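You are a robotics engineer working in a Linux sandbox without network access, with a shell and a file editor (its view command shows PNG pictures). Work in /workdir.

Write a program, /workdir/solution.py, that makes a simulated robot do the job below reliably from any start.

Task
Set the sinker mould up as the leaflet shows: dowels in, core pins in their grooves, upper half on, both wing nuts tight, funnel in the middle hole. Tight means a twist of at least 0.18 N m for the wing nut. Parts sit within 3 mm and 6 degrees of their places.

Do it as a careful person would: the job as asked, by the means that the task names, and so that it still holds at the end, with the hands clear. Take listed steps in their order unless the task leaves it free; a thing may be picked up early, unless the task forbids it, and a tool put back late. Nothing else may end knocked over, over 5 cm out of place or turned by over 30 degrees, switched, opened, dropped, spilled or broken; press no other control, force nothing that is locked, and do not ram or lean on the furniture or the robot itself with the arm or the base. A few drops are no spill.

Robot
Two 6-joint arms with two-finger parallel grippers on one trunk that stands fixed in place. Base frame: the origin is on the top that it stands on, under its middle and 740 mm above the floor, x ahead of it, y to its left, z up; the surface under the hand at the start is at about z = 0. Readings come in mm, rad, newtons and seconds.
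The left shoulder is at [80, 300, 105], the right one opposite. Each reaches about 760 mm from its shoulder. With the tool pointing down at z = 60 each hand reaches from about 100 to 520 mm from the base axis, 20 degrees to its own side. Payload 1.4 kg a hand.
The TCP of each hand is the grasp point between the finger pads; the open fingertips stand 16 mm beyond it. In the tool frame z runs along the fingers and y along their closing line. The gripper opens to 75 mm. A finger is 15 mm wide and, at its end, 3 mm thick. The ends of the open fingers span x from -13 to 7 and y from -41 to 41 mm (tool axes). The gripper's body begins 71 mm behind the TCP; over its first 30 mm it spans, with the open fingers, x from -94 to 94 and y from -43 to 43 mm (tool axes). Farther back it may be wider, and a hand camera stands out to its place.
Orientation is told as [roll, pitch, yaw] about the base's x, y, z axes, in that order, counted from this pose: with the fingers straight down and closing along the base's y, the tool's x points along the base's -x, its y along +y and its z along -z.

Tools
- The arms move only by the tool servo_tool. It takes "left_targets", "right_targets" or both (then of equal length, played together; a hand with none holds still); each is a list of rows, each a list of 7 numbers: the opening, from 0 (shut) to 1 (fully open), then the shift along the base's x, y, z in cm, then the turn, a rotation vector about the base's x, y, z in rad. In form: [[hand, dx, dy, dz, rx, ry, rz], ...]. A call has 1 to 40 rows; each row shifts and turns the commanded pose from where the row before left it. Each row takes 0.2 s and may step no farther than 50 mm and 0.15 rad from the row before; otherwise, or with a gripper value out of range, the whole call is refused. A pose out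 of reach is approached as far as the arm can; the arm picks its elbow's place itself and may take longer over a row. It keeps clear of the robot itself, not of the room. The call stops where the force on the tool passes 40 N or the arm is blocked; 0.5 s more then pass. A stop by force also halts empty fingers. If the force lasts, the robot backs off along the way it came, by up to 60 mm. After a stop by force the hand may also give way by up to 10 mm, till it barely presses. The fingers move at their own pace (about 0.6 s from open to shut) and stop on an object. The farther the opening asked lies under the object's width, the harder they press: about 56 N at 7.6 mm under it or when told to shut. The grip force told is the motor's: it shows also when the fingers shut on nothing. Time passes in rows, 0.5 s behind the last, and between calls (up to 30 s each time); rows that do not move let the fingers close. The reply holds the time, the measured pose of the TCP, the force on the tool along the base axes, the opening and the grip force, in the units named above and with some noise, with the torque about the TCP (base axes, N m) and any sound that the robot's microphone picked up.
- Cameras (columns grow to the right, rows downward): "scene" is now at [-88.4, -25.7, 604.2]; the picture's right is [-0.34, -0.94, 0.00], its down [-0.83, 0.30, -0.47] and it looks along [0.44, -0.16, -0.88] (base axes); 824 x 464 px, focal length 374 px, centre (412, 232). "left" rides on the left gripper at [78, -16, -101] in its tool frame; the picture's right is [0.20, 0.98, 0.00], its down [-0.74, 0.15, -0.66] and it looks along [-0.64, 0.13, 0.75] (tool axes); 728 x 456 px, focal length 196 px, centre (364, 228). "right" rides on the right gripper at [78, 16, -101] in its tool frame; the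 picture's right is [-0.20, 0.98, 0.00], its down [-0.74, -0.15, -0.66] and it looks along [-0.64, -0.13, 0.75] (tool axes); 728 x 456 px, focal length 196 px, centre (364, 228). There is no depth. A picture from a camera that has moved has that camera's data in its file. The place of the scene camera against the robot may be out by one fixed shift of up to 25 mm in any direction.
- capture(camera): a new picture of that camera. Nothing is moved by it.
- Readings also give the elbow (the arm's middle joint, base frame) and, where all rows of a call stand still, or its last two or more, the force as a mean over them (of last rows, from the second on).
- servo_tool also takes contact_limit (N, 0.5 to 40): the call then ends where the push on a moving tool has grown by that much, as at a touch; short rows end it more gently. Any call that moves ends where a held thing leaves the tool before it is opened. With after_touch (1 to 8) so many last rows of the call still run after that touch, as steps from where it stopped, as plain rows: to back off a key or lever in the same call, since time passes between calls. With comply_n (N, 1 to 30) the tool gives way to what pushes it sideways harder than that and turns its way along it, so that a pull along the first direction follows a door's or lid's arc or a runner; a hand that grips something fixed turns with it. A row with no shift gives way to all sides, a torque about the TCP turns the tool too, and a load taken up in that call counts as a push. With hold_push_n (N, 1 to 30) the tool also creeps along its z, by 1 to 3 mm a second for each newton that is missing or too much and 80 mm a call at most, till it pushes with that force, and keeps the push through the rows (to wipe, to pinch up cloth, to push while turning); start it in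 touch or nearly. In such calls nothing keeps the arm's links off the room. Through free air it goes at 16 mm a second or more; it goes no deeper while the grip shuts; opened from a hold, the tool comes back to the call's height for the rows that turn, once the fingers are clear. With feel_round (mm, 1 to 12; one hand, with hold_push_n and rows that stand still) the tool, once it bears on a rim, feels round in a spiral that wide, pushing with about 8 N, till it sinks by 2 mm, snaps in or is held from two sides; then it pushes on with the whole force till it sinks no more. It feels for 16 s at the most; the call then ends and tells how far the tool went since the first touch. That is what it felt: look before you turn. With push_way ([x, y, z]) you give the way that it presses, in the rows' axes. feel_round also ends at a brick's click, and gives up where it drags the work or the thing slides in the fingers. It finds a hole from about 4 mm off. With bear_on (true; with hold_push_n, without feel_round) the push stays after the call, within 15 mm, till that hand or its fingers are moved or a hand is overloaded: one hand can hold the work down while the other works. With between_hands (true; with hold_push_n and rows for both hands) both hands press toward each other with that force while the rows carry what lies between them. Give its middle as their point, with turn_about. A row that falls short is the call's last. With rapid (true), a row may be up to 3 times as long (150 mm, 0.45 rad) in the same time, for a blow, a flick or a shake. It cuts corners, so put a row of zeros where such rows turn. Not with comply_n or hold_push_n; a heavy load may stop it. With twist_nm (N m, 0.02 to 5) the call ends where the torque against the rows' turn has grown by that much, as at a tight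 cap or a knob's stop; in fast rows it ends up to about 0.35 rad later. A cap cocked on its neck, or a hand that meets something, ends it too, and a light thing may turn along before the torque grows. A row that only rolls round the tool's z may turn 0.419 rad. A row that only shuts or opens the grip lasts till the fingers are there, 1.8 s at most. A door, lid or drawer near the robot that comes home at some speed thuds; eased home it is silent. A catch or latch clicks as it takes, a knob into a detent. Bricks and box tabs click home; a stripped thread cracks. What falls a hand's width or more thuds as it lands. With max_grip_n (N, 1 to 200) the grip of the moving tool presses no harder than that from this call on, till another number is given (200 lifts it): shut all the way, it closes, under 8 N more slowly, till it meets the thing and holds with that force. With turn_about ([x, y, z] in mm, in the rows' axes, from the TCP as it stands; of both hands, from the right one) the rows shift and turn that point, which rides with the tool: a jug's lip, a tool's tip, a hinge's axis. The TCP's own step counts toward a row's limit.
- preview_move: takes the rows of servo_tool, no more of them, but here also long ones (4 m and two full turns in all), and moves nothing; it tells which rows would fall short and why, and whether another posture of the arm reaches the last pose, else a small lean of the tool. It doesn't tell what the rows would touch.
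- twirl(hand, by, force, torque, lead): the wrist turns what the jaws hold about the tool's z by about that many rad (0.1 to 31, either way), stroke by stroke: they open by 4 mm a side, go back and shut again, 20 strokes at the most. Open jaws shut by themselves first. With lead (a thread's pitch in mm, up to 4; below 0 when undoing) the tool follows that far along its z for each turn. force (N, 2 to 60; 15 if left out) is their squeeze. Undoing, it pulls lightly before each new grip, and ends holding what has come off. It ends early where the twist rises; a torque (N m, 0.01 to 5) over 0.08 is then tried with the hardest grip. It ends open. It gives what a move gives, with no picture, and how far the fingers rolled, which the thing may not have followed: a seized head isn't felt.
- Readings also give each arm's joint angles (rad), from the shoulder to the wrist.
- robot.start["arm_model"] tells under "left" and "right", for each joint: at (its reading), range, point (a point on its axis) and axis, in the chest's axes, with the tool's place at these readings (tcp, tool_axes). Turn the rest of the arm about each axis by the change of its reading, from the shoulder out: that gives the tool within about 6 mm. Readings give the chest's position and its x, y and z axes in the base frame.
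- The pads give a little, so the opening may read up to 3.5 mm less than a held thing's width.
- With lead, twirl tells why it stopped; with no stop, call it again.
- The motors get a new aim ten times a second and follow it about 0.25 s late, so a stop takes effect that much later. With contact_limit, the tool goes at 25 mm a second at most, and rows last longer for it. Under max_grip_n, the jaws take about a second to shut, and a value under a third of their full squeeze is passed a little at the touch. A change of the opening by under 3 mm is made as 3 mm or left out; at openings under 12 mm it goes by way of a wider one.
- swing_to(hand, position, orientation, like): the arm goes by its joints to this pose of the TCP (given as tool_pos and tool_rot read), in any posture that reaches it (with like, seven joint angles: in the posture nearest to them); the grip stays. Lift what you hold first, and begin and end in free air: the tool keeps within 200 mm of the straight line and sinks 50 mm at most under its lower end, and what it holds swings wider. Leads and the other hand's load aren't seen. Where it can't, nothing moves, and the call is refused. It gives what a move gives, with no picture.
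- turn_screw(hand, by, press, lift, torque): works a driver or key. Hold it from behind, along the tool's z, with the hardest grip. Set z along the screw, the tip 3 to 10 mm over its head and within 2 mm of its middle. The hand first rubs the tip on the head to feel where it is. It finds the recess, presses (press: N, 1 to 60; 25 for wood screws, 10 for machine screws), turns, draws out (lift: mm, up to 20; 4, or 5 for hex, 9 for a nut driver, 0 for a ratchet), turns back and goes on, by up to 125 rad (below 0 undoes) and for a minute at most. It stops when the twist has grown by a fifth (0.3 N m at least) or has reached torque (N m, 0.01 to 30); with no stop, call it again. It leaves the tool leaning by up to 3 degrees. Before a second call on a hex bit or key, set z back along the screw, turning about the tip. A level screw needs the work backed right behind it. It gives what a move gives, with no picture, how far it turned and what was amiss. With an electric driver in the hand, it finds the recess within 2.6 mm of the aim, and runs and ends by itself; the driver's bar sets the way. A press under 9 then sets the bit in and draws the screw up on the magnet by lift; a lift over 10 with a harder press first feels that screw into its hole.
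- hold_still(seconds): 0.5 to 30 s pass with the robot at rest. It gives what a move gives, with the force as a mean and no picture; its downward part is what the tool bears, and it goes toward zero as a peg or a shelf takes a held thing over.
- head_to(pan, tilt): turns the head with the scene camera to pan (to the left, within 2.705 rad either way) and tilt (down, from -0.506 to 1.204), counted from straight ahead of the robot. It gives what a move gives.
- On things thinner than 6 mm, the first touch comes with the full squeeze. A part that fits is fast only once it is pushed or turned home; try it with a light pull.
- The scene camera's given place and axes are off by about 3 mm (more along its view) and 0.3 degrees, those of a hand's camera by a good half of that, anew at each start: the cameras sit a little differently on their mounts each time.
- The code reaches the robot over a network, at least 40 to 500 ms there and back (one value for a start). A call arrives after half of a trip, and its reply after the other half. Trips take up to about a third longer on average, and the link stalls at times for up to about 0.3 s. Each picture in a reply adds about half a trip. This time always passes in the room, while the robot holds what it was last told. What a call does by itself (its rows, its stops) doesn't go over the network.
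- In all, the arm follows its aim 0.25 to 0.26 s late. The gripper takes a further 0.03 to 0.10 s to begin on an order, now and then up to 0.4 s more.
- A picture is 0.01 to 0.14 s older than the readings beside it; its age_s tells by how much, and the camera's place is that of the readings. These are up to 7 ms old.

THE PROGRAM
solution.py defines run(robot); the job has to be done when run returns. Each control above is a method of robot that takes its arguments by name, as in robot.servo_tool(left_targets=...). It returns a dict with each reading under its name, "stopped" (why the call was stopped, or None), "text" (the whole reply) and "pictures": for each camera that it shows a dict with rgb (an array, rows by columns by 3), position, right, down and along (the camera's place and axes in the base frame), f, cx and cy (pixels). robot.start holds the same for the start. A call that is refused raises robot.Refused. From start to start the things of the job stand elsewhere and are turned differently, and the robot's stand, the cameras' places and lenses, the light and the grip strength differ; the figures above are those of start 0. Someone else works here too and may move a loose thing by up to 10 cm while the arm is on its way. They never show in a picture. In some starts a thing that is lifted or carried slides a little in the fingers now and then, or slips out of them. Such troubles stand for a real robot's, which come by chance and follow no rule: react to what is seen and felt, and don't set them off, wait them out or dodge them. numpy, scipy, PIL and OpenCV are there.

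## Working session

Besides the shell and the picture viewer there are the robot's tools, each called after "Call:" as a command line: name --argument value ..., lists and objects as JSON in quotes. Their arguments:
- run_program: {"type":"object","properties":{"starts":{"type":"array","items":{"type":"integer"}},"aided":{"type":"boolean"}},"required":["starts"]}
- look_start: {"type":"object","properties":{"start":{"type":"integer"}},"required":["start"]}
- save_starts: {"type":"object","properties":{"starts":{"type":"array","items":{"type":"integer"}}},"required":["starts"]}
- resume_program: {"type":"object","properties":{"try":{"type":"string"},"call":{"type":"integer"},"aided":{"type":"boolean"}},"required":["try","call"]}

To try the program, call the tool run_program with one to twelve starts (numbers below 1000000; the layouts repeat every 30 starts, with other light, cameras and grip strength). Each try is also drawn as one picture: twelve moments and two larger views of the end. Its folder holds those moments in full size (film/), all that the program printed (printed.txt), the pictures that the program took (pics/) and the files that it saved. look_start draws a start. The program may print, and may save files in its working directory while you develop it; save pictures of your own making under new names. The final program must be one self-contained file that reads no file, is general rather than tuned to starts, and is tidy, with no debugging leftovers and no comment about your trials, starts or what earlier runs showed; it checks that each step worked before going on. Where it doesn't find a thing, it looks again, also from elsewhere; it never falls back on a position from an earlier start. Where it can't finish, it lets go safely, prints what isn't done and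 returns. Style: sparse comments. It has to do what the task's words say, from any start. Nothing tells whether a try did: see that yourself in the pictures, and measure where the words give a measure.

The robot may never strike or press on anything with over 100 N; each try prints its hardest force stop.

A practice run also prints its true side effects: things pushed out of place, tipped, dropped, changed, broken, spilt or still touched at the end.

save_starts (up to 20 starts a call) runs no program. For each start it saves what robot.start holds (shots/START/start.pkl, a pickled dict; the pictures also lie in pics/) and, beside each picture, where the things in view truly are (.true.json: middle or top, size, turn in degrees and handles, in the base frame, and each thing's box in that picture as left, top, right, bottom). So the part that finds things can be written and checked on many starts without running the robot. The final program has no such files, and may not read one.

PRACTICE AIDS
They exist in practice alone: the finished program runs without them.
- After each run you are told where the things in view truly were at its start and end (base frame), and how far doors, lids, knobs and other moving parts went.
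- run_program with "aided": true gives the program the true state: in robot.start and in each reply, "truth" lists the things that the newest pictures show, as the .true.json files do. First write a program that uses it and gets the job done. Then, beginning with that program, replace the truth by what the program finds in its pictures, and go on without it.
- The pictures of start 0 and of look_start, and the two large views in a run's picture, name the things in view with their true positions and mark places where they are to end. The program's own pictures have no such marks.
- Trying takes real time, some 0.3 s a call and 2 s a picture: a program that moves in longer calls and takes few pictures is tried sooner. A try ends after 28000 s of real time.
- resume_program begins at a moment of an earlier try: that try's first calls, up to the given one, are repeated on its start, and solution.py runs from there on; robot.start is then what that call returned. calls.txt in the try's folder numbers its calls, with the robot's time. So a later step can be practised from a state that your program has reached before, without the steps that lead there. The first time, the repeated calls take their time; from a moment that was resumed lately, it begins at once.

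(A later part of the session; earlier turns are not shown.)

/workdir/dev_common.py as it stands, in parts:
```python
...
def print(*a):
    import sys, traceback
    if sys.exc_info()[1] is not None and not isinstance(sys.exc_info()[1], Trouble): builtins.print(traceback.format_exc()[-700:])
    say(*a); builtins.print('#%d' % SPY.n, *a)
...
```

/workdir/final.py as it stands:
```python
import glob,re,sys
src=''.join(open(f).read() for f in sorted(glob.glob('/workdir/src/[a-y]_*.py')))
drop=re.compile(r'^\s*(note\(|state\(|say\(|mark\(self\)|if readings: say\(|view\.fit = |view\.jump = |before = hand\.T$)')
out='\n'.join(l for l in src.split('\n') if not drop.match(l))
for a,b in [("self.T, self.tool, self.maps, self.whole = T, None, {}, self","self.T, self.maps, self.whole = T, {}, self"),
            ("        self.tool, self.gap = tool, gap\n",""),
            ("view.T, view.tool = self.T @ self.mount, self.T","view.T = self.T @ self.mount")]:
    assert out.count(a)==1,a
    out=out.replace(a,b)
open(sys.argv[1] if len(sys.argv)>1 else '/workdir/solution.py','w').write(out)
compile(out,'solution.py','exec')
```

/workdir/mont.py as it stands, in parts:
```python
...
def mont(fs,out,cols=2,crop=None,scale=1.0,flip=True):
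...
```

```bash
cd /workdir; python3 final.py; awk 'length>120' solution.py; python3 -c "import solution"; python3 -m pyflakes solution.py 2>/dev/null; grep -n "say(\|note(\|SPY\|state(" solution.py; diff final_v4.py solution.py; cp solution.py final_v5.py; rm -rf src_v5; cp -r src src_v5
```

```text
1063a1064,1071
>     def step(self, T, way):
>         """A short move that has to arrive. If it doesn't, the push is taken back before it builds up."""
>         self.straight(T)
>         short = (T - self.T)[:3, 3]
>         if short @ way > 11:
>             self.straight(shifted(self.T, -short))
>             raise Trouble('the %s hand is held up' % self.side)
> 
1067c1075
<             self.straight(shifted(T, -run * way))
---
>             self.step(shifted(T, -run * way), way)
1070c1078
<                 self.straight(nudged(self.T, 0.75 * e + 0.25 * np.r_[e[:3] @ way * way, 0, 0, 0]))
---
>                 self.step(nudged(self.T, 0.75 * e + 0.25 * np.r_[e[:3] @ way * way, 0, 0, 0]), way)
1094a1103
> FOOT, FOOT_TOP = grid((-41, 41), (-109, 109), (0, 1)), 57
1206,1207c1215
<             solids += [(foot + lathe((column, 0), (column, 178)), 'dark', None),
<                        (foot + grid((-41, 41), (-109, 109), (0, 2)), 'dark', None)]
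---
>             solids += [(foot + shape, 'dark', None) for shape in (lathe((column, 0), (column, 178)), FOOT * (1, 1, 2))]
1209a1218,1221
>     def ground(self, without=()):
>         """What a part may rest on."""
>         return Relief([points for points, _, _ in self.solids(without, BARE_COLUMN)], self.leaflet)
> 
1211c1223,1225
<         return Relief([points for points, _, _ in self.solids(without, column)], self.leaflet)
---
>         """What a hand has to keep clear of."""
>         feet = [hand.foot() * (1, 1, 0) + FOOT * (1, 1, FOOT_TOP) for hand in self.hands]
>         return Relief([points for points, _, _ in self.solids(without, column)] + feet, self.leaflet)
1522,1523c1536,1537
<         cost = 25 * cv2.dilate(skew, near) ** 2 + (reach - least).max(0) ** 2 / 2 + norm((a + b)[..., ::2]) / 20
<         for k in np.flatnonzero((cost < 6) & (least.sum(0) > 2.5) & (most.sum(0) < 60)):
---
>         slope, cost = (reach - least).max(0) ** 2, 25 * cv2.dilate(skew, near) ** 2 + norm((a + b)[..., ::2]) / 20
>         for k in np.flatnonzero((cost + slope / 2 < 6) & (least.sum(0) > 2.5) & (most.sum(0) < 60)):
1526c1540
<             holds.append((grip, 2 * np.ceil((high + low) / 2), cost.flat[k]))
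---
>             holds.append((grip, 2 * np.ceil((high + low) / 2), cost.flat[k] + 2 * slope.flat[k]))
1640c1654
<         solids, relief, found = self.bench.backdrop(), self.bench.relief(), []
---
>         solids, relief, found = self.bench.backdrop(), self.bench.ground(), []
1660c1674
<             return locate(views, part.kind, spot, self.bench.relief([part]), likely)
---
>             return locate(views, part.kind, spot, self.bench.ground([part]), likely)
1695c1709
<             score, other = locate(views, kind, part.mark, self.bench.relief([part]))
---
>             score, other = locate(views, kind, part.mark, self.bench.ground([part]))
```

Call:
run_program --starts '[395,396,397,398,399,400,421]'

```text
start 395: the program ran to its end; ended at 1239 s after 785 calls; force stops 0; side effects: none; picture: runs/061_start395/film.png
truly, at the start (base frame, mm): core pin middle [267.0, 210.0, 28.0], turned -90.0 degrees; core pin middle [267.0, 160.0, 28.0], turned -90.0 degrees; core pin middle [382.0, 210.0, 28.0], turned -90.0 degrees; core pin middle [382.0, 160.0, 28.0], turned -90.0 degrees; steel dowel middle [169.0, -234.0, 14.0], turned -50.0 degrees; steel dowel middle [467.0, -180.0, 28.0], turned -78.0 degrees; upper mould half middle [405.0, 0.0, 30.0], turned -90.0 degrees; pouring funnel middle [388.0, -246.0, 33.0], turned 14.0 degrees; wing nut middle [241.0, -258.0, 22.0], turned -20.0 degrees; wing nut middle [163.0, -133.0, 8.0], turned 56.0 degrees; casting board middle [340.0, 0.0, 14.0], turned -90.0 degrees; sinker mould middle [266.0, 0.0, 49.0], turned -90.0 degrees; mould leaflet middle [613.0, -1.0, 133.0], turned -87.0 degrees
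truly, at the end (base frame, mm): core pin middle [259.0, 16.0, 52.0], turned -90.0 degrees; core pin middle [259.0, -50.0, 52.0], turned -90.0 degrees; core pin middle [259.0, 49.0, 52.0], turned -90.0 degrees; core pin middle [258.0, -17.0, 52.0], turned -90.0 degrees; steel dowel middle [264.0, 68.0, 54.0], turned 119.0 degrees; upper mould half middle [280.0, -1.0, 61.0], turned -90.0 degrees; pouring funnel middle [280.0, 0.0, 78.0], turned 32.0 degrees; wing nut middle [280.0, 85.0, 81.0], turned 120.0 degrees; wing nut middle [280.0, -85.0, 81.0], turned -150.0 degrees
The mould is set up.

start 396: the program ran to its end; ended at 1488 s after 791 calls; force stops 0; side effects: none; picture: runs/061_start396/film.png
truly, at the start (base frame, mm): core pin middle [267.0, 210.0, 28.0], turned -90.0 degrees; core pin middle [267.0, 160.0, 28.0], turned -90.0 degrees; core pin middle [382.0, 210.0, 28.0], turned -90.0 degrees; core pin middle [382.0, 160.0, 28.0], turned -90.0 degrees; steel dowel middle [165.0, -206.0, 14.0], turned 103.0 degrees; steel dowel middle [373.0, -284.0, 14.0], turned -7.0 degrees; upper mould half middle [405.0, 0.0, 30.0], turned -90.0 degrees; pouring funnel middle [296.0, -251.0, 33.0], turned 177.0 degrees; wing nut middle [475.0, -176.0, 22.0], turned -136.0 degrees; wing nut middle [486.0, -112.0, 22.0], turned -86.0 degrees; casting board middle [340.0, 0.0, 14.0], turned -90.0 degrees; sinker mould middle [266.0, 0.0, 49.0], turned -90.0 degrees; mould leaflet middle [618.0, -1.0, 133.0], turned -90.0 degrees
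truly, at the end (base frame, mm): core pin middle [259.0, 17.0, 52.0], turned -90.0 degrees; core pin middle [259.0, -49.0, 52.0], turned -91.0 degrees; core pin middle [259.0, 49.0, 52.0], turned -90.0 degrees; core pin middle [259.0, -16.0, 52.0], turned -90.0 degrees; steel dowel middle [264.0, 68.0, 54.0], turned -56.0 degrees; upper mould half middle [280.0, -1.0, 61.0], turned -90.0 degrees; pouring funnel middle [279.0, -1.0, 78.0], turned 113.0 degrees; wing nut middle [280.0, 85.0, 81.0], turned 117.0 degrees; wing nut middle [280.0, -85.0, 81.0], turned 28.0 degrees
Setback: the right hand was stopped: stopped in row 5 (right hand): the held thing left the tool; the commanded pose is now the measured one.
The mould is set up.

start 397: the program ran to its end; ended at 1265 s after 763 calls; force stops 0; side effects: none; picture: runs/061_start397/film.png
truly, at the start (base frame, mm): core pin middle [217.0, 210.0, 28.0], turned -90.0 degrees; core pin middle [217.0, 160.0, 28.0], turned -90.0 degrees; core pin middle [332.0, 210.0, 28.0], turned -90.0 degrees; core pin middle [332.0, 160.0, 28.0], turned -90.0 degrees; steel dowel middle [428.0, -215.0, 28.0], turned 57.0 degrees; steel dowel middle [340.0, -278.0, 14.0], turned -35.0 degrees; upper mould half middle [355.0, 0.0, 30.0], turned -90.0 degrees; pouring funnel middle [279.0, -316.0, 19.0], turned 69.0 degrees; wing nut middle [241.0, -238.0, 22.0], turned -145.0 degrees; wing nut middle [300.0, -174.0, 22.0], turned -176.0 degrees; mould leaflet middle [569.0, -16.0, 133.0], turned -88.0 degrees; casting board middle [290.0, 0.0, 14.0], turned -90.0 degrees; sinker mould middle [216.0, 0.0, 49.0], turned -90.0 degrees
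truly, at the end (base frame, mm): core pin middle [209.0, 17.0, 52.0], turned -91.0 degrees; core pin middle [208.0, -50.0, 52.0], turned -90.0 degrees; core pin middle [209.0, 49.0, 52.0], turned -91.0 degrees; core pin middle [208.0, -16.0, 52.0], turned -90.0 degrees; steel dowel middle [214.0, 68.0, 54.0], turned 148.0 degrees; upper mould half middle [229.0, 0.0, 61.0], turned -90.0 degrees; pouring funnel middle [230.0, 0.0, 78.0], turned 114.0 degrees; wing nut middle [230.0, 85.0, 81.0], turned 109.0 degrees; wing nut middle [230.0, -85.0, 81.0], turned -145.0 degrees
The mould is set up.

start 398: the program ran to its end; ended at 1225 s after 780 calls; force stops 0; side effects: none; picture: runs/061_start398/film.png
truly, at the start (base frame, mm): core pin middle [267.0, 210.0, 28.0], turned -90.0 degrees; core pin middle [267.0, 160.0, 28.0], turned -90.0 degrees; core pin middle [382.0, 210.0, 28.0], turned -90.0 degrees; core pin middle [382.0, 160.0, 28.0], turned -90.0 degrees; steel dowel middle [370.0, -241.0, 28.0], turned 0.0 degrees; steel dowel middle [352.0, -278.0, 14.0], turned 126.0 degrees; upper mould half middle [405.0, 0.0, 30.0], turned -90.0 degrees; pouring funnel middle [450.0, -214.0, 33.0], turned 178.0 degrees; wing nut middle [333.0, -218.0, 22.0], turned -106.0 degrees; wing nut middle [316.0, -293.0, 8.0], turned 93.0 degrees; casting board middle [340.0, 0.0, 14.0], turned -90.0 degrees; mould leaflet middle [607.0, 41.0, 133.0], turned -91.0 degrees; sinker mould middle [266.0, 0.0, 49.0], turned -90.0 degrees
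truly, at the end (base frame, mm): core pin middle [258.0, 17.0, 52.0], turned -90.0 degrees; core pin middle [258.0, -50.0, 52.0], turned -90.0 degrees; core pin middle [259.0, 50.0, 52.0], turned -90.0 degrees; core pin middle [258.0, -17.0, 52.0], turned -90.0 degrees; steel dowel middle [264.0, 68.0, 54.0], turned 78.0 degrees; upper mould half middle [279.0, 1.0, 61.0], turned -90.0 degrees; pouring funnel middle [279.0, 1.0, 78.0], turned 130.0 degrees; wing nut middle [280.0, -85.0, 81.0], turned -160.0 degrees; wing nut middle [280.0, 85.0, 81.0], turned -62.0 degrees
The mould is set up.

start 399: the program ran to its end; ended at 1481 s after 787 calls; force stops 0; side effects: none; picture: runs/061_start399/film.png
truly, at the start (base frame, mm): core pin middle [267.0, 210.0, 28.0], turned -90.0 degrees; core pin middle [267.0, 160.0, 28.0], turned -90.0 degrees; core pin middle [382.0, 210.0, 28.0], turned -90.0 degrees; core pin middle [382.0, 160.0, 28.0], turned -90.0 degrees; steel dowel middle [468.0, -90.0, 28.0], turned -151.0 degrees; steel dowel middle [394.0, -315.0, 14.0], turned -140.0 degrees; upper mould half middle [405.0, 0.0, 30.0], turned -90.0 degrees; pouring funnel middle [474.0, 38.0, 33.0], turned -52.0 degrees; wing nut middle [417.0, -262.0, 22.0], turned -176.0 degrees; wing nut middle [498.0, -169.0, 10.0], turned -100.0 degrees; casting board middle [340.0, 0.0, 14.0], turned -90.0 degrees; sinker mould middle [266.0, 0.0, 49.0], turned -90.0 degrees; mould leaflet middle [626.0, -3.0, 133.0], turned -90.0 degrees
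truly, at the end (base frame, mm): core pin middle [258.0, 17.0, 52.0], turned -90.0 degrees; core pin middle [258.0, -49.0, 52.0], turned -90.0 degrees; core pin middle [259.0, 50.0, 52.0], turned -90.0 degrees; core pin middle [258.0, -16.0, 52.0], turned -90.0 degrees; steel dowel middle [296.0, -68.0, 54.0], turned -171.0 degrees; steel dowel middle [264.0, 68.0, 54.0], turned 172.0 degrees; upper mould half middle [279.0, 1.0, 61.0], turned -90.0 degrees; pouring funnel middle [280.0, 1.0, 78.0], turned -67.0 degrees; wing nut middle [280.0, -85.0, 81.0], turned -155.0 degrees; wing nut middle [280.0, 85.0, 81.0], turned 122.0 degrees
The mould is set up.

start 400: the program ran to its end; ended at 1341 s after 877 calls; force stops 0; side effects: none; picture: runs/061_start400/film.png
truly, at the start (base frame, mm): core pin middle [267.0, 210.0, 28.0], turned -90.0 degrees; core pin middle [267.0, 160.0, 28.0], turned -90.0 degrees; core pin middle [382.0, 210.0, 28.0], turned -90.0 degrees; core pin middle [382.0, 160.0, 28.0], turned -90.0 degrees; steel dowel middle [361.0, -314.0, 14.0], turned -75.0 degrees; steel dowel middle [156.0, -193.0, 14.0], turned 147.0 degrees; upper mould half middle [405.0, 0.0, 30.0], turned -90.0 degrees; pouring funnel middle [206.0, -283.0, 19.0], turned -175.0 degrees; wing nut middle [201.0, -158.0, 22.0], turned 22.0 degrees; wing nut middle [315.0, -250.0, 22.0], turned -61.0 degrees; casting board middle [340.0, 0.0, 14.0], turned -90.0 degrees; sinker mould middle [266.0, 0.0, 49.0], turned -90.0 degrees; mould leaflet middle [605.0, 4.0, 133.0], turned -90.0 degrees
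truly, at the end (base frame, mm): core pin middle [258.0, 16.0, 52.0], turned -89.0 degrees; core pin middle [259.0, -49.0, 52.0], turned -90.0 degrees; core pin middle [259.0, 50.0, 52.0], turned -90.0 degrees; core pin middle [258.0, -16.0, 52.0], turned -91.0 degrees; steel dowel middle [264.0, 68.0, 54.0], turned -124.0 degrees; upper mould half middle [279.0, 0.0, 61.0], turned -90.0 degrees; pouring funnel middle [279.0, 1.0, 78.0], turned -86.0 degrees; wing nut middle [280.0, -85.0, 81.0], turned -159.0 degrees; wing nut middle [280.0, 85.0, 81.0], turned 119.0 degrees
The mould is set up.

start 421: the program ran to its end; ended at 1449 s after 913 calls; force stops 0; side effects: none; picture: runs/061_start421/film.png
truly, at the start (base frame, mm): core pin middle [217.0, 210.0, 28.0], turned -90.0 degrees; core pin middle [217.0, 160.0, 28.0], turned -90.0 degrees; core pin middle [332.0, 210.0, 28.0], turned -90.0 degrees; core pin middle [332.0, 160.0, 28.0], turned -90.0 degrees; steel dowel middle [398.0, -280.0, 14.0], turned -172.0 degrees; steel dowel middle [295.0, -134.0, 28.0], turned -177.0 degrees; upper mould half middle [355.0, 0.0, 30.0], turned -90.0 degrees; pouring funnel middle [271.0, -214.0, 33.0], turned -64.0 degrees; wing nut middle [419.0, -249.0, 22.0], turned 171.0 degrees; wing nut middle [126.0, -195.0, 8.0], turned -57.0 degrees; mould leaflet middle [565.0, 9.0, 133.0], turned -92.0 degrees; casting board middle [290.0, 0.0, 14.0], turned -90.0 degrees; sinker mould middle [216.0, 0.0, 49.0], turned -90.0 degrees
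truly, at the end (base frame, mm): core pin middle [209.0, 17.0, 52.0], turned -91.0 degrees; core pin middle [209.0, -49.0, 52.0], turned -91.0 degrees; core pin middle [209.0, 49.0, 52.0], turned -89.0 degrees; core pin middle [209.0, -16.0, 52.0], turned -91.0 degrees; steel dowel middle [214.0, 68.0, 54.0], turned -40.0 degrees; upper mould half middle [230.0, -1.0, 61.0], turned -90.0 degrees; pouring funnel middle [229.0, 0.0, 78.0], turned -144.0 degrees; wing nut middle [230.0, 85.0, 81.0], turned 113.0 degrees; wing nut middle [230.0, -85.0, 81.0], turned -139.0 degrees
Setback: the dowel is not where it was.
Setback: the dowel is not where it was.
Setback: the right hand was stopped: stopped in row 1 (right hand): the held thing left the tool; the commanded pose is now the measured one.
Setback: the fingers closed to 0 mm on the wing nut.
The mould is set up.
```

```bash
cd /workdir; for r in 060_start391 060_start361 060_start348 060_start363; do echo $r; grep -n "twists" -A1 runs/$r/notes.txt | sed 's/  */ /g; s/\[ /[/g' | grep -v "^--" | awk '/twists/{print}' | awk '{ if ($0 ~ /0\.[2-5]/) print }' | cut -c1-170 | tail -6; done
```

```text
060_start391
269:twists [0.1 0.07 0.06 0.03 0.06 0.04 0.05 0.06 0.05 0.06 0.1 0.11 0.04 0.08 0.02 0.16] 38.2 [1.79 0.99 0.57]
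274:twists [0.23 0.27 0.37] 38.2 [0.4 -0.66 0.65]
346:twists [0.05 -0.01 0.07 0.06 0.05 0.03 0.05 0.02 0.05 0.03 0.05 0.07 0.08 0.03 0. 0.08] 38.2 [3.49 -2.17 0.56]
356:twists [0.22 0.36 0.32] 38.2 [-2.78 2.22 -0.1 ]
060_start361
314:twists [0.32 0.33] 38.2 [-0.85 -2.18 0.27]
417:twists [0.04 0.08 0.03 0.06 0.06 0.08 0.07 0.07 0.02 0.01 0.08 0.06 -0.01 0.02 0.13 0.12] 38.2 [2.54 -2.24 0.36]
422:twists [0.28 0.31] 38.2 [-1.1 -0.95 -0.11]
060_start348
246:twists [0.06 0.07 0. 0.1 0.05 0. 0.03 0.05 0.03 0.01 0.08 -0.01 0.05 0.04 0.06 0.06] 38.0 [2.3 1.59 0.45]
251:twists [0.1 0.1 0.06 0.06 0.06 0.04 0.04 0.04 0.06 0.07 0.07 0.06 0.02 0.03 0.06 0.08] 38.0 [2.06 3.13 0.49]
256:twists [0.01 0.04 0.06 0.07 0.04 0.05 0.03 0.06 0.08 0.04 0.01 0.02 0.02 0.06 0.08 0.11] 38.0 [0.63 0.15 0.54]
261:twists [0.27 0.32] 38.0 [-0.65 -1.1 0.21]
344:twists [0.07 0.09 0.04 0.01 0.08 0.22 0.29 0.34] 38.0 [-0.68 0.38 0.48]
060_start363
194:twists [0.08 0.07 0.04 0.1 0.03 0.02 0.05 0.05 0.06 0.06 0.03 0.05 0.04 0.03 0.02 0.02] 38.0 [3.59 3.6 0.37]
209:twists [0.28 0.33] 38.0 [-1.25 -2.87 -0.19]
287:twists [0.06 0.02 0.09 0.09 0.05 0.05 0.09 0.03 0.02 0.05 0.06 0.04 0.07 0.08 0.04 0.05] 38.0 [0.85 -0.73 0.4 ]
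292:twists [0.02 0.07 0.02 0.05 0.01 0.03 0.03 0.02 0.08 0.07 0.09 0.03 0.08 0.04 0.06 0.03] 38.0 [-0.48 -0.47 0.24]
302:twists [0.25 0.3 0.34] 38.0 [-2.21 -0.56 -0.04]
```

View /workdir/runs/061_start421/film.png

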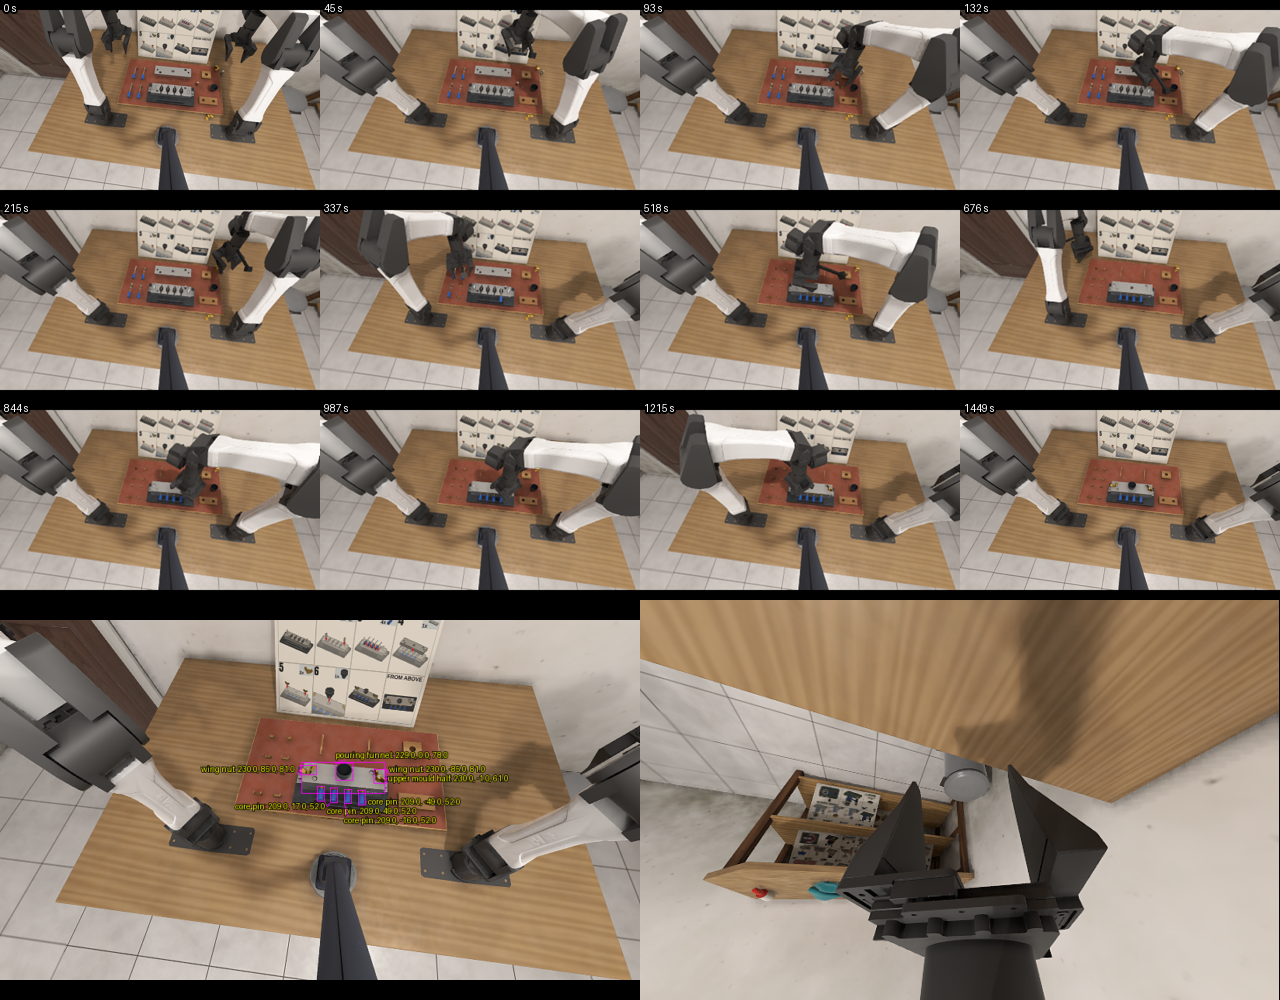

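Call:
run_program --starts '[401,402,403,404,405,406,407]'

```text
start 401: the program ran to its end; ended at 1436 s after 801 calls; force stops 0; side effects: none; picture: runs/062_start401/film.png
truly, at the start (base frame, mm): core pin middle [267.0, 210.0, 28.0], turned -90.0 degrees; core pin middle [267.0, 160.0, 28.0], turned -90.0 degrees; core pin middle [382.0, 210.0, 28.0], turned -90.0 degrees; core pin middle [382.0, 160.0, 28.0], turned -90.0 degrees; steel dowel middle [502.0, -104.0, 14.0], turned 44.0 degrees; steel dowel middle [339.0, -324.0, 14.0], turned -171.0 degrees; upper mould half middle [405.0, 0.0, 30.0], turned -90.0 degrees; pouring funnel middle [433.0, -141.0, 33.0], turned 126.0 degrees; wing nut middle [297.0, -306.0, 8.0], turned -109.0 degrees; wing nut middle [466.0, -244.0, 22.0], turned -18.0 degrees; casting board middle [340.0, 0.0, 14.0], turned -90.0 degrees; sinker mould middle [266.0, 0.0, 49.0], turned -90.0 degrees; mould leaflet middle [623.0, 4.0, 133.0], turned -90.0 degrees
truly, at the end (base frame, mm): core pin middle [259.0, 16.0, 52.0], turned -90.0 degrees; core pin middle [259.0, -49.0, 52.0], turned -90.0 degrees; core pin middle [259.0, 49.0, 52.0], turned -90.0 degrees; core pin middle [258.0, -17.0, 52.0], turned -90.0 degrees; steel dowel middle [264.0, 68.0, 54.0], turned -155.0 degrees; upper mould half middle [280.0, -1.0, 61.0], turned -90.0 degrees; pouring funnel middle [280.0, -1.0, 78.0], turned 122.0 degrees; wing nut middle [280.0, -85.0, 81.0], turned 127.0 degrees; wing nut middle [280.0, 85.0, 81.0], turned -63.0 degrees
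The mould is set up.

start 402: the program ran to its end; ended at 1534 s after 918 calls; force stops 0; side effects: none; picture: runs/062_start402/film.png
truly, at the start (base frame, mm): core pin middle [217.0, 210.0, 28.0], turned -90.0 degrees; core pin middle [217.0, 160.0, 28.0], turned -90.0 degrees; core pin middle [332.0, 210.0, 28.0], turned -90.0 degrees; core pin middle [332.0, 160.0, 28.0], turned -90.0 degrees; steel dowel middle [317.0, -272.0, 14.0], turned 36.0 degrees; steel dowel middle [366.0, -281.0, 6.0], turned 180.0 degrees; upper mould half middle [355.0, 0.0, 30.0], turned -90.0 degrees; pouring funnel middle [437.0, 40.0, 33.0], turned -85.0 degrees; wing nut middle [437.0, -240.0, 22.0], turned -1.0 degrees; wing nut middle [438.0, -85.0, 22.0], turned 25.0 degrees; casting board middle [290.0, 0.0, 14.0], turned -90.0 degrees; mould leaflet middle [570.0, 0.0, 133.0], turned -90.0 degrees; sinker mould middle [216.0, 0.0, 49.0], turned -90.0 degrees
truly, at the end (base frame, mm): core pin middle [209.0, 16.0, 52.0], turned -89.0 degrees; core pin middle [209.0, -50.0, 52.0], turned -90.0 degrees; core pin middle [209.0, 49.0, 52.0], turned -89.0 degrees; core pin middle [209.0, -17.0, 52.0], turned -90.0 degrees; steel dowel middle [246.0, -68.0, 54.0], turned -22.0 degrees; steel dowel middle [214.0, 68.0, 54.0], turned 44.0 degrees; upper mould half middle [230.0, -1.0, 61.0], turned -90.0 degrees; pouring funnel middle [229.0, -1.0, 78.0], turned 101.0 degrees; wing nut middle [230.0, 85.0, 81.0], turned -64.0 degrees; wing nut middle [230.0, -85.0, 81.0], turned -144.0 degrees
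Setback: the dowel is not where it was.
Setback: the wing nut slipped out of the fingers.
Setback: the fingers closed to 0 mm on the wing nut.
The mould is set up.

start 403: the program ran to its end; ended at 1473 s after 833 calls; force stops 0; side effects: none; picture: runs/062_start403/film.png
truly, at the start (base frame, mm): core pin middle [267.0, 210.0, 28.0], turned -90.0 degrees; core pin middle [267.0, 160.0, 28.0], turned -90.0 degrees; core pin middle [382.0, 210.0, 28.0], turned -90.0 degrees; core pin middle [382.0, 160.0, 28.0], turned -90.0 degrees; steel dowel middle [198.0, -214.0, 28.0], turned 144.0 degrees; steel dowel middle [235.0, -295.0, 14.0], turned -140.0 degrees; upper mould half middle [405.0, 0.0, 30.0], turned -90.0 degrees; pouring funnel middle [397.0, -139.0, 33.0], turned 4.0 degrees; wing nut middle [443.0, -272.0, 11.0], turned 153.0 degrees; wing nut middle [359.0, -281.0, 9.0], turned -129.0 degrees; mould leaflet middle [627.0, -93.0, 133.0], turned -91.0 degrees; casting board middle [340.0, 0.0, 14.0], turned -90.0 degrees; sinker mould middle [266.0, 0.0, 49.0], turned -90.0 degrees
truly, at the end (base frame, mm): core pin middle [259.0, 16.0, 52.0], turned -90.0 degrees; core pin middle [259.0, -50.0, 52.0], turned -89.0 degrees; core pin middle [259.0, 50.0, 52.0], turned -90.0 degrees; core pin middle [259.0, -16.0, 52.0], turned -90.0 degrees; steel dowel middle [296.0, -68.0, 54.0], turned 97.0 degrees; steel dowel middle [264.0, 68.0, 54.0], turned 167.0 degrees; upper mould half middle [281.0, -1.0, 61.0], turned -90.0 degrees; pouring funnel middle [281.0, 0.0, 78.0], turned 26.0 degrees; wing nut middle [280.0, 85.0, 81.0], turned 116.0 degrees; wing nut middle [280.0, -85.0, 81.0], turned -153.0 degrees
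Setback: the fingers closed to 0 mm on the wing nut.
The mould is set up.

start 404: the program ran to its end; ended at 1243 s after 804 calls; force stops 0; side effects: none; picture: runs/062_start404/film.png
truly, at the start (base frame, mm): core pin middle [267.0, 210.0, 28.0], turned -90.0 degrees; core pin middle [267.0, 160.0, 28.0], turned -90.0 degrees; core pin middle [382.0, 210.0, 28.0], turned -90.0 degrees; core pin middle [382.0, 160.0, 28.0], turned -90.0 degrees; steel dowel middle [429.0, -292.0, 14.0], turned 120.0 degrees; steel dowel middle [364.0, -213.0, 28.0], turned 123.0 degrees; upper mould half middle [405.0, 0.0, 30.0], turned -90.0 degrees; pouring funnel middle [355.0, -302.0, 19.0], turned 64.0 degrees; wing nut middle [465.0, 43.0, 22.0], turned 53.0 degrees; wing nut middle [251.0, -260.0, 22.0], turned 91.0 degrees; casting board middle [340.0, 0.0, 14.0], turned -90.0 degrees; sinker mould middle [266.0, 0.0, 49.0], turned -90.0 degrees; mould leaflet middle [613.0, 24.0, 133.0], turned -91.0 degrees
truly, at the end (base frame, mm): core pin middle [259.0, 16.0, 52.0], turned -90.0 degrees; core pin middle [259.0, -49.0, 52.0], turned -90.0 degrees; core pin middle [259.0, 50.0, 52.0], turned -91.0 degrees; core pin middle [259.0, -17.0, 52.0], turned -90.0 degrees; steel dowel middle [264.0, 68.0, 54.0], turned 74.0 degrees; upper mould half middle [280.0, -1.0, 61.0], turned -91.0 degrees; pouring funnel middle [279.0, 0.0, 78.0], turned -2.0 degrees; wing nut middle [280.0, 85.0, 81.0], turned 117.0 degrees; wing nut middle [280.0, -85.0, 81.0], turned -151.0 degrees
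The mould is set up.

start 405: the program ran to its end; ended at 1370 s after 779 calls; force stops 0; side effects: none; picture: runs/062_start405/film.png
truly, at the start (base frame, mm): core pin middle [267.0, 210.0, 28.0], turned -90.0 degrees; core pin middle [267.0, 160.0, 28.0], turned -90.0 degrees; core pin middle [382.0, 210.0, 28.0], turned -90.0 degrees; core pin middle [382.0, 160.0, 28.0], turned -90.0 degrees; steel dowel middle [411.0, -251.0, 28.0], turned 124.0 degrees; steel dowel middle [150.0, -164.0, 14.0], turned -162.0 degrees; upper mould half middle [405.0, 0.0, 30.0], turned -90.0 degrees; pouring funnel middle [311.0, -293.0, 19.0], turned 118.0 degrees; wing nut middle [486.0, -4.0, 22.0], turned -38.0 degrees; wing nut middle [504.0, -208.0, 11.0], turned 101.0 degrees; casting board middle [340.0, 0.0, 14.0], turned -90.0 degrees; sinker mould middle [266.0, 0.0, 49.0], turned -90.0 degrees; mould leaflet middle [620.0, 0.0, 133.0], turned -90.0 degrees
truly, at the end (base frame, mm): core pin middle [259.0, 17.0, 52.0], turned -90.0 degrees; core pin middle [259.0, -49.0, 52.0], turned -90.0 degrees; core pin middle [259.0, 50.0, 52.0], turned -90.0 degrees; core pin middle [259.0, -16.0, 52.0], turned -90.0 degrees; upper mould half middle [280.0, 1.0, 61.0], turned -90.0 degrees; pouring funnel middle [311.0, -293.0, 19.0], turned 118.0 degrees; wing nut middle [280.0, -85.0, 81.0], turned -154.0 degrees; wing nut middle [532.0, -204.0, 8.0], turned 97.0 degrees
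Setback: the fingers closed to 0 mm on the wing nut.
Setback: the fingers closed to 0 mm on the wing nut.
Setback: no grip reaches the wing nut.
Setback: the fingers closed to 0 mm on the wing nut.
Setback: the wing nut cannot be found.
Cannot go on: the wing nut cannot be found.
Not done: wing nut, funnel.

start 406: the program ran to its end; ended at 1784 s after 1306 calls; force stops 0; side effects: none; picture: runs/062_start406/film.png
truly, at the start (base frame, mm): core pin middle [267.0, 210.0, 28.0], turned -90.0 degrees; core pin middle [267.0, 160.0, 28.0], turned -90.0 degrees; core pin middle [382.0, 210.0, 28.0], turned -90.0 degrees; core pin middle [382.0, 160.0, 28.0], turned -90.0 degrees; steel dowel middle [467.0, -212.0, 28.0], turned -19.0 degrees; steel dowel middle [170.0, -204.0, 14.0], turned 160.0 degrees; upper mould half middle [405.0, 0.0, 30.0], turned -90.0 degrees; pouring funnel middle [268.0, -295.0, 19.0], turned -71.0 degrees; wing nut middle [464.0, -129.0, 22.0], turned -47.0 degrees; wing nut middle [176.0, -123.0, 8.0], turned -77.0 degrees; mould leaflet middle [609.0, -57.0, 133.0], turned -89.0 degrees; casting board middle [340.0, 0.0, 14.0], turned -90.0 degrees; sinker mould middle [266.0, 0.0, 49.0], turned -90.0 degrees
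truly, at the end (base frame, mm): core pin middle [259.0, 16.0, 52.0], turned -90.0 degrees; core pin middle [259.0, -50.0, 52.0], turned -90.0 degrees; core pin middle [259.0, 49.0, 52.0], turned -90.0 degrees; core pin middle [258.0, -16.0, 52.0], turned -90.0 degrees; steel dowel middle [264.0, 68.0, 54.0], turned -23.0 degrees; upper mould half middle [279.0, -1.0, 61.0], turned -90.0 degrees; pouring funnel middle [279.0, -1.0, 78.0], turned -37.0 degrees; wing nut middle [280.0, 85.0, 81.0], turned 123.0 degrees; wing nut middle [280.0, -85.0, 81.0], turned -149.0 degrees
Setback: the right hand was stopped: stopped in row 6 (right hand): the held thing left the tool; the commanded pose is now the measured one.
The mould is set up.

start 407: the program ran to its end; ended at 1386 s after 874 calls; force stops 0; side effects: none; picture: runs/062_start407/film.png
truly, at the start (base frame, mm): core pin middle [267.0, 260.0, 28.0], turned -90.0 degrees; core pin middle [267.0, 210.0, 28.0], turned -90.0 degrees; core pin middle [382.0, 260.0, 28.0], turned -90.0 degrees; core pin middle [382.0, 210.0, 28.0], turned -90.0 degrees; steel dowel middle [469.0, -22.0, 28.0], turned -25.0 degrees; steel dowel middle [171.0, -135.0, 14.0], turned 131.0 degrees; upper mould half middle [405.0, 50.0, 30.0], turned -90.0 degrees; pouring funnel middle [266.0, -249.0, 14.0], turned 5.0 degrees; wing nut middle [461.0, -84.0, 22.0], turned 104.0 degrees; wing nut middle [187.0, -229.0, 8.0], turned 33.0 degrees; casting board middle [340.0, 50.0, 14.0], turned -90.0 degrees; sinker mould middle [266.0, 50.0, 49.0], turned -90.0 degrees; mould leaflet middle [614.0, 22.0, 133.0], turned -88.0 degrees
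truly, at the end (base frame, mm): core pin middle [259.0, 67.0, 52.0], turned -90.0 degrees; core pin middle [258.0, 1.0, 52.0], turned -90.0 degrees; core pin middle [259.0, 100.0, 52.0], turned -90.0 degrees; core pin middle [259.0, 34.0, 52.0], turned -90.0 degrees; steel dowel middle [264.0, 118.0, 54.0], turned -52.0 degrees; steel dowel middle [296.0, -18.0, 54.0], turned 176.0 degrees; upper mould half middle [279.0, 51.0, 61.0], turned -90.0 degrees; pouring funnel middle [279.0, 51.0, 78.0], turned -120.0 degrees; wing nut middle [280.0, -35.0, 81.0], turned -142.0 degrees; wing nut middle [280.0, 135.0, 81.0], turned 120.0 degrees
The mould is set up.
```

```bash
cd /workdir; cat runs/062_start405/printed.txt; wc -l runs/062_start405/calls.txt; sed -n 560,700p runs/062_start405/calls.txt | cut -c1-110 | awk '{printf "%s | ", $0} NR%3==0{print ""}' | cut -c1-260 | head -50; cat mont.py
```

```text
Setback: the fingers closed to 0 mm on the wing nut.
Setback: the fingers closed to 0 mm on the wing nut.
Setback: no grip reaches the wing nut.
Setback: the fingers closed to 0 mm on the wing nut.
Setback: the wing nut cannot be found.
Cannot go on: the wing nut cannot be found.
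Not done: wing nut, funnel.
779 runs/062_start405/calls.txt
560 943.0 s servo_tool | 561 944.0 s servo_tool | 562 944.9 s servo_tool | 
563 945.9 s servo_tool | 564 946.1 s capture | 565 948.5 s servo_tool | 
566 949.9 s servo_tool | 567 951.2 s servo_tool | 568 956.0 s servo_tool | 
569 956.2 s capture | 570 961.9 s servo_tool | 571 962.1 s capture | 
572 965.6 s servo_tool | 573 965.9 s capture | 574 971.0 s servo_tool | 
575 971.2 s capture | 576 976.3 s servo_tool | 577 976.6 s capture | 
578 980.8 s servo_tool | 579 981.1 s capture | 580 986.7 s servo_tool | 
581 987.0 s capture | 582 990.6 s servo_tool | 583 990.8 s capture | 
584 994.4 s servo_tool | 585 994.7 s capture | 586 995.1 s capture | 
587 1000.1 s servo_tool | 588 1000.4 s capture | 589 1003.0 s servo_tool | 
590 1003.2 s capture | 591 1005.2 s servo_tool | 592 1005.5 s capture | 
593 1005.8 s capture | 594 1010.3 s servo_tool | 595 1010.6 s capture | 
596 1013.0 s servo_tool | 597 1013.2 s capture | 598 1016.2 s servo_tool | 
599 1016.5 s capture | 600 1017.0 s capture | 601 1023.2 s servo_tool | 
602 1023.4 s capture | 603 1026.0 s servo_tool | 604 1026.3 s capture | 
605 1028.3 s servo_tool | 606 1028.5 s capture | 607 1029.0 s capture | 
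608 1032.4 s servo_tool | 609 1032.7 s capture | 610 1037.7 s servo_tool | 
611 1037.9 s capture | 612 1044.3 s servo_tool | 613 1049.5 s servo_tool | 
614 1049.7 s capture | 615 1050.2 s capture | 616 1053.4 s servo_tool | 
617 1053.6 s capture | 618 1058.9 s servo_tool | 619 1059.2 s preview_move | 
620 1062.3 s servo_tool | 621 1062.5 s capture | 622 1063.0 s preview_move | 
623 1064.6 s servo_tool | 624 1064.8 s capture | 625 1065.3 s capture | 
626 1070.6 s servo_tool | 627 1070.8 s capture | 628 1075.9 s servo_tool | 
629 1076.2 s capture | 630 1077.1 s preview_move | 631 1080.5 s servo_tool | 
632 1080.7 s capture | 633 1081.2 s preview_move | 634 1083.6 s servo_tool | 
635 1087.9 s servo_tool | 636 1088.2 s capture | 637 1091.4 s servo_tool | 
638 1091.7 s capture | 639 1092.1 s capture | 640 1099.0 s servo_tool | 
641 1104.0 s servo_tool | 642 1104.3 s capture | 643 1109.7 s servo_tool | 
644 1110.0 s capture | 645 1115.0 s servo_tool | 646 1119.8 s servo_tool | 
647 1120.0 s capture | 648 1121.6 s servo_tool | 649 1121.8 s capture | 
650 1125.9 s servo_tool | 651 1126.1 s capture | 652 1126.5 s capture | 
653 1130.5 s servo_tool | 654 1130.7 s capture | 655 1133.5 s servo_tool | 
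656 1133.7 s capture | 657 1136.1 s servo_tool | 658 1136.4 s capture | 
659 1136.8 s capture | 660 1138.4 s preview_move | 661 1141.2 s servo_tool | 
662 1141.4 s capture | 663 1141.9 s preview_move | 664 1144.0 s servo_tool | 
665 1144.3 s capture | 666 1144.8 s preview_move | 667 1146.3 s servo_tool | 
668 1146.6 s capture | 669 1147.0 s capture | 670 1148.1 s preview_move | 
671 1151.9 s servo_tool | 672 1156.0 s servo_tool | 673 1156.2 s capture | 
674 1158.1 s servo_tool | 675 1158.3 s capture | 676 1160.1 s servo_tool | 
677 1160.4 s capture | 678 1160.8 s capture | 679 1165.8 s servo_tool | 
680 1166.1 s capture | 681 1168.9 s servo_tool | 682 1169.1 s capture | 
683 1171.9 s servo_tool | 684 1172.2 s capture | 685 1172.7 s capture | 
686 1178.0 s servo_tool | 687 1178.3 s capture | 688 1181.1 s servo_tool | 
689 1181.3 s capture | 690 1183.7 s servo_tool | 691 1184.0 s capture | 
692 1184.4 s capture | 693 1188.3 s servo_tool | 694 1188.5 s capture | 
695 1193.9 s servo_tool | 696 1194.1 s capture | 697 1199.2 s servo_tool | 
698 1199.4 s capture | 699 1201.8 s servo_tool | 700 1202.0 s capture | 
import cv2,numpy as np,sys
def mont(fs,out,cols=2,crop=None,scale=1.0,flip=True):
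    ims=[]
    for f in fs:
        im=cv2.imread(f) if isinstance(f,str) else f
        if flip and not (isinstance(f,str) and 'scene' in f): im=im[::-1,::-1]
        if crop: im=im[crop[1]:crop[3],crop[0]:crop[2]]
        im=cv2.resize(im,None,fx=scale,fy=scale,interpolation=cv2.INTER_CUBIC)
        if isinstance(f,str): cv2.putText(im,f.split('/')[-1][:-4],(4,14),0,0.5,(0,255,0),1)
        ims.append(im)
    h=max(i.shape[0] for i in ims); w=max(i.shape[1] for i in ims)
    ims=[cv2.copyMakeBorder(i,0,h-i.shape[0],0,w-i.shape[1],0) for i in ims]
    while len(ims)%cols: ims.append(np.zeros_like(ims[0]))
    cv2.imwrite(out,np.vstack([np.hstack(ims[i:i+cols]) for i in range(0,len(ims),cols)]))
```

View /workdir/runs/062_start405/film.png

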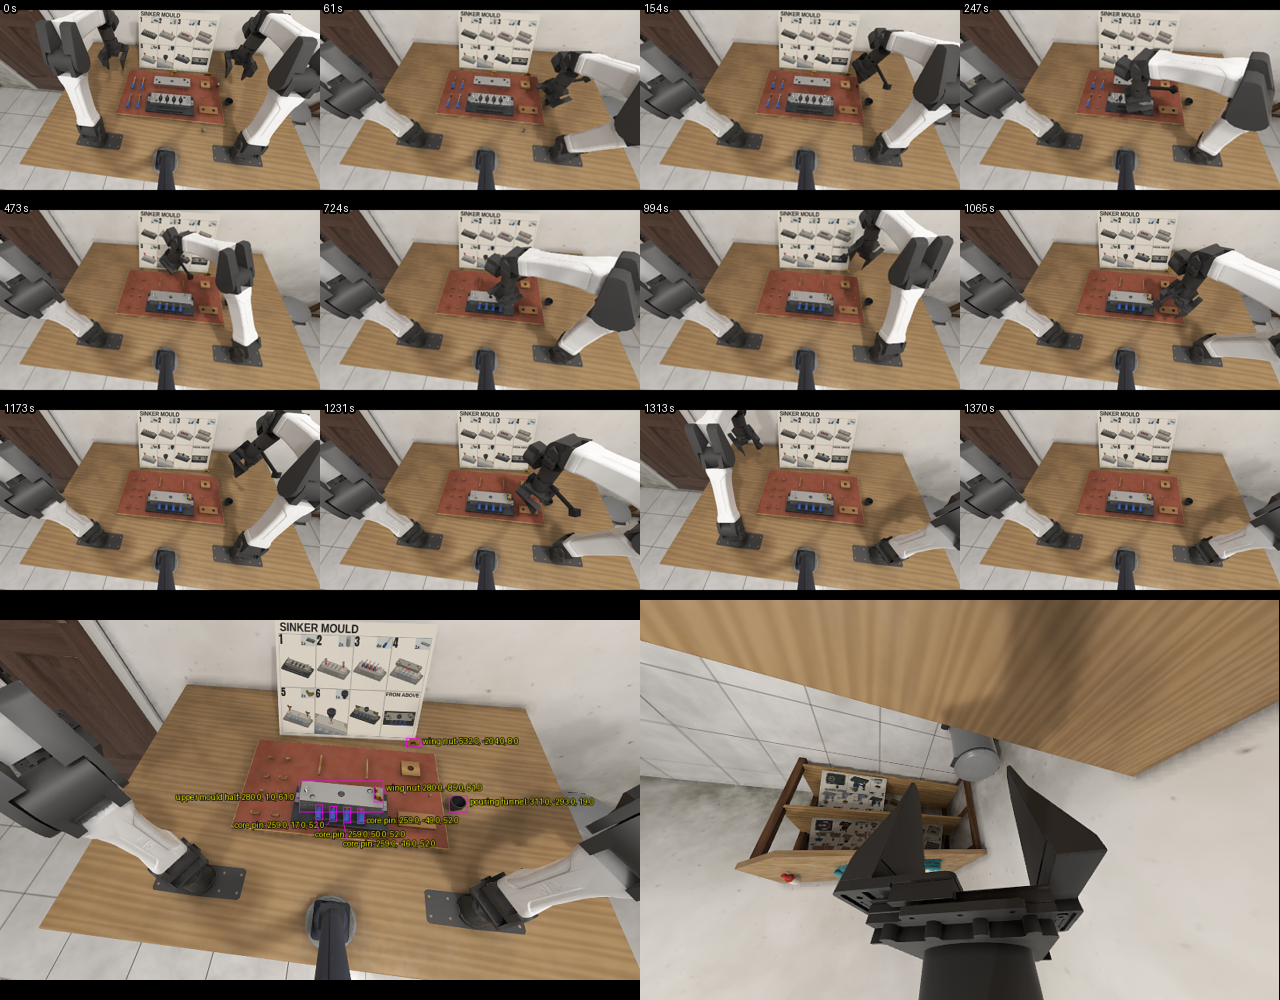

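```bash
cd /workdir; ls runs/062_start405/pics/*.png | sed 's/.*\///; s/.png//' | awk -F_ '$1>=490 && $1<=582' | tr '\n' ' '; python3 - <<'EOF'
import glob,re
from mont import mont
fs=[f for f in sorted(glob.glob('runs/062_start405/pics/*.png')) if 505<=int(f.split('/')[-1].split('_')[0])<=580]
print(len(fs))
mont(fs[:24],'o.png',4,(204,130,524,370),1.15)
EOF
```

```text
504_right 526_right 548_right 557_right 559_right 562_right 564_right 566_right 572_right 577_right 582_right 9
```

View /workdir/o.png

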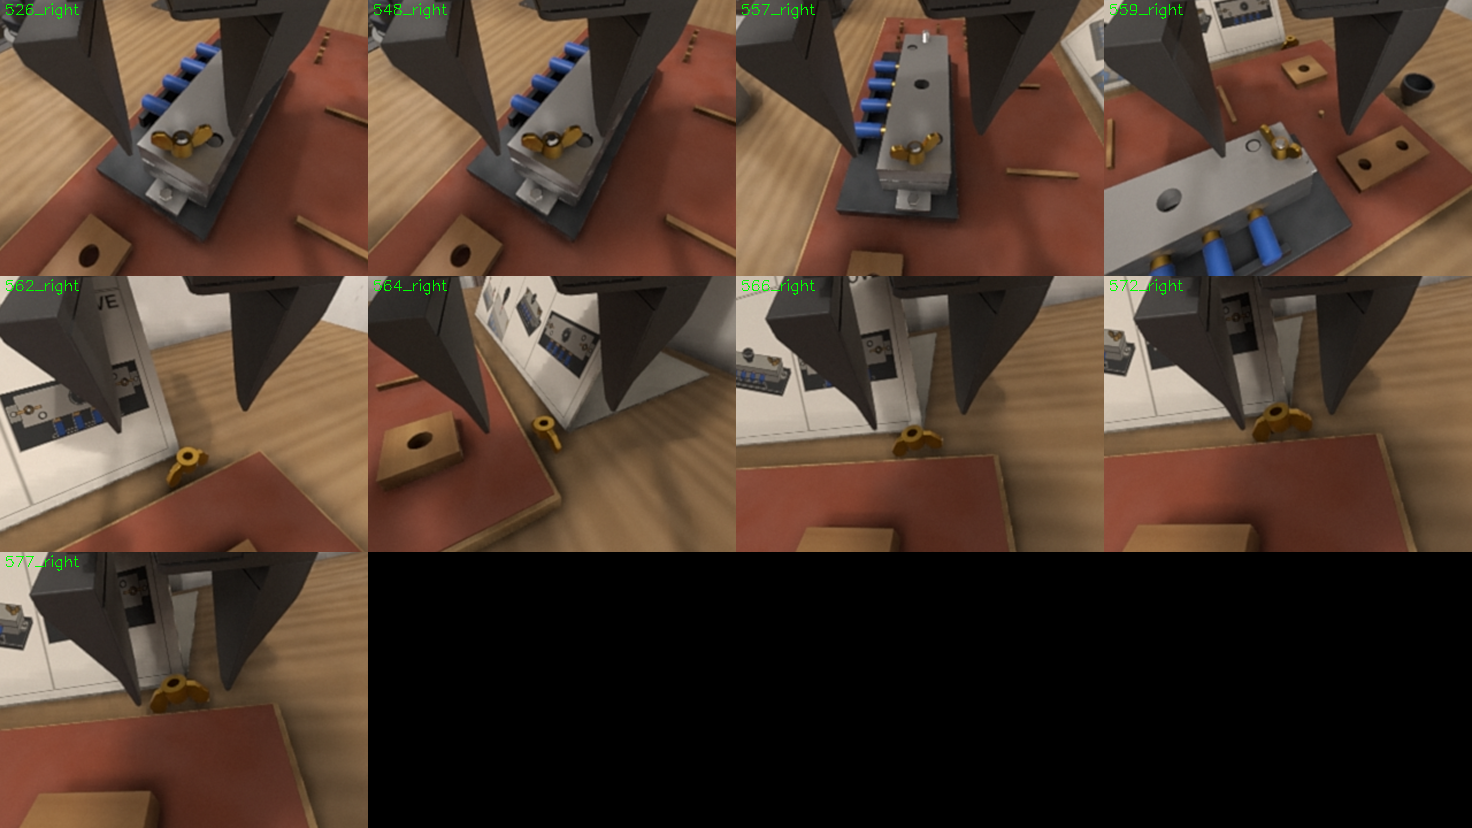

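```bash
cd /workdir; ls runs/062_start405/pics/*.png | sed 's/.*\///; s/.png//' | awk -F_ '$1>=577 && $1<=720' | tr '\n' ' '; python3 - <<'EOF'
import glob,re
from mont import mont
fs=[f for f in sorted(glob.glob('runs/062_start405/pics/*.png')) if 578<=int(f.split('/')[-1].split('_')[0])<=700 and 'scene' not in f]
print(len(fs))
mont(fs[:20],'o.png',5,(224,130,504,370),1.1)
EOF
```

```text
577_right 582_right 584_right 587_right 593_right 598_right 603_right 605_right 607_right 609_right 611_right 618_right 623_right 625_right 627_right 629_right 631_right 633_right 635_right 637_right 640_right 641_scene 643_right 645_right 647_right 648_scene 650_right 652_right 654_right 655_scene 657_right 659_right 661_right 662_scene 664_right 666_right 669_left 670_scene 672_left 676_right 679_right 680_scene 682_right 684_right 687_right 691_left 693_left 694_scene 697_right 699_right 702_left 704_left 706_left 707_scene 709_left 711_left 713_left 714_scene 717_left 720_left 42
```

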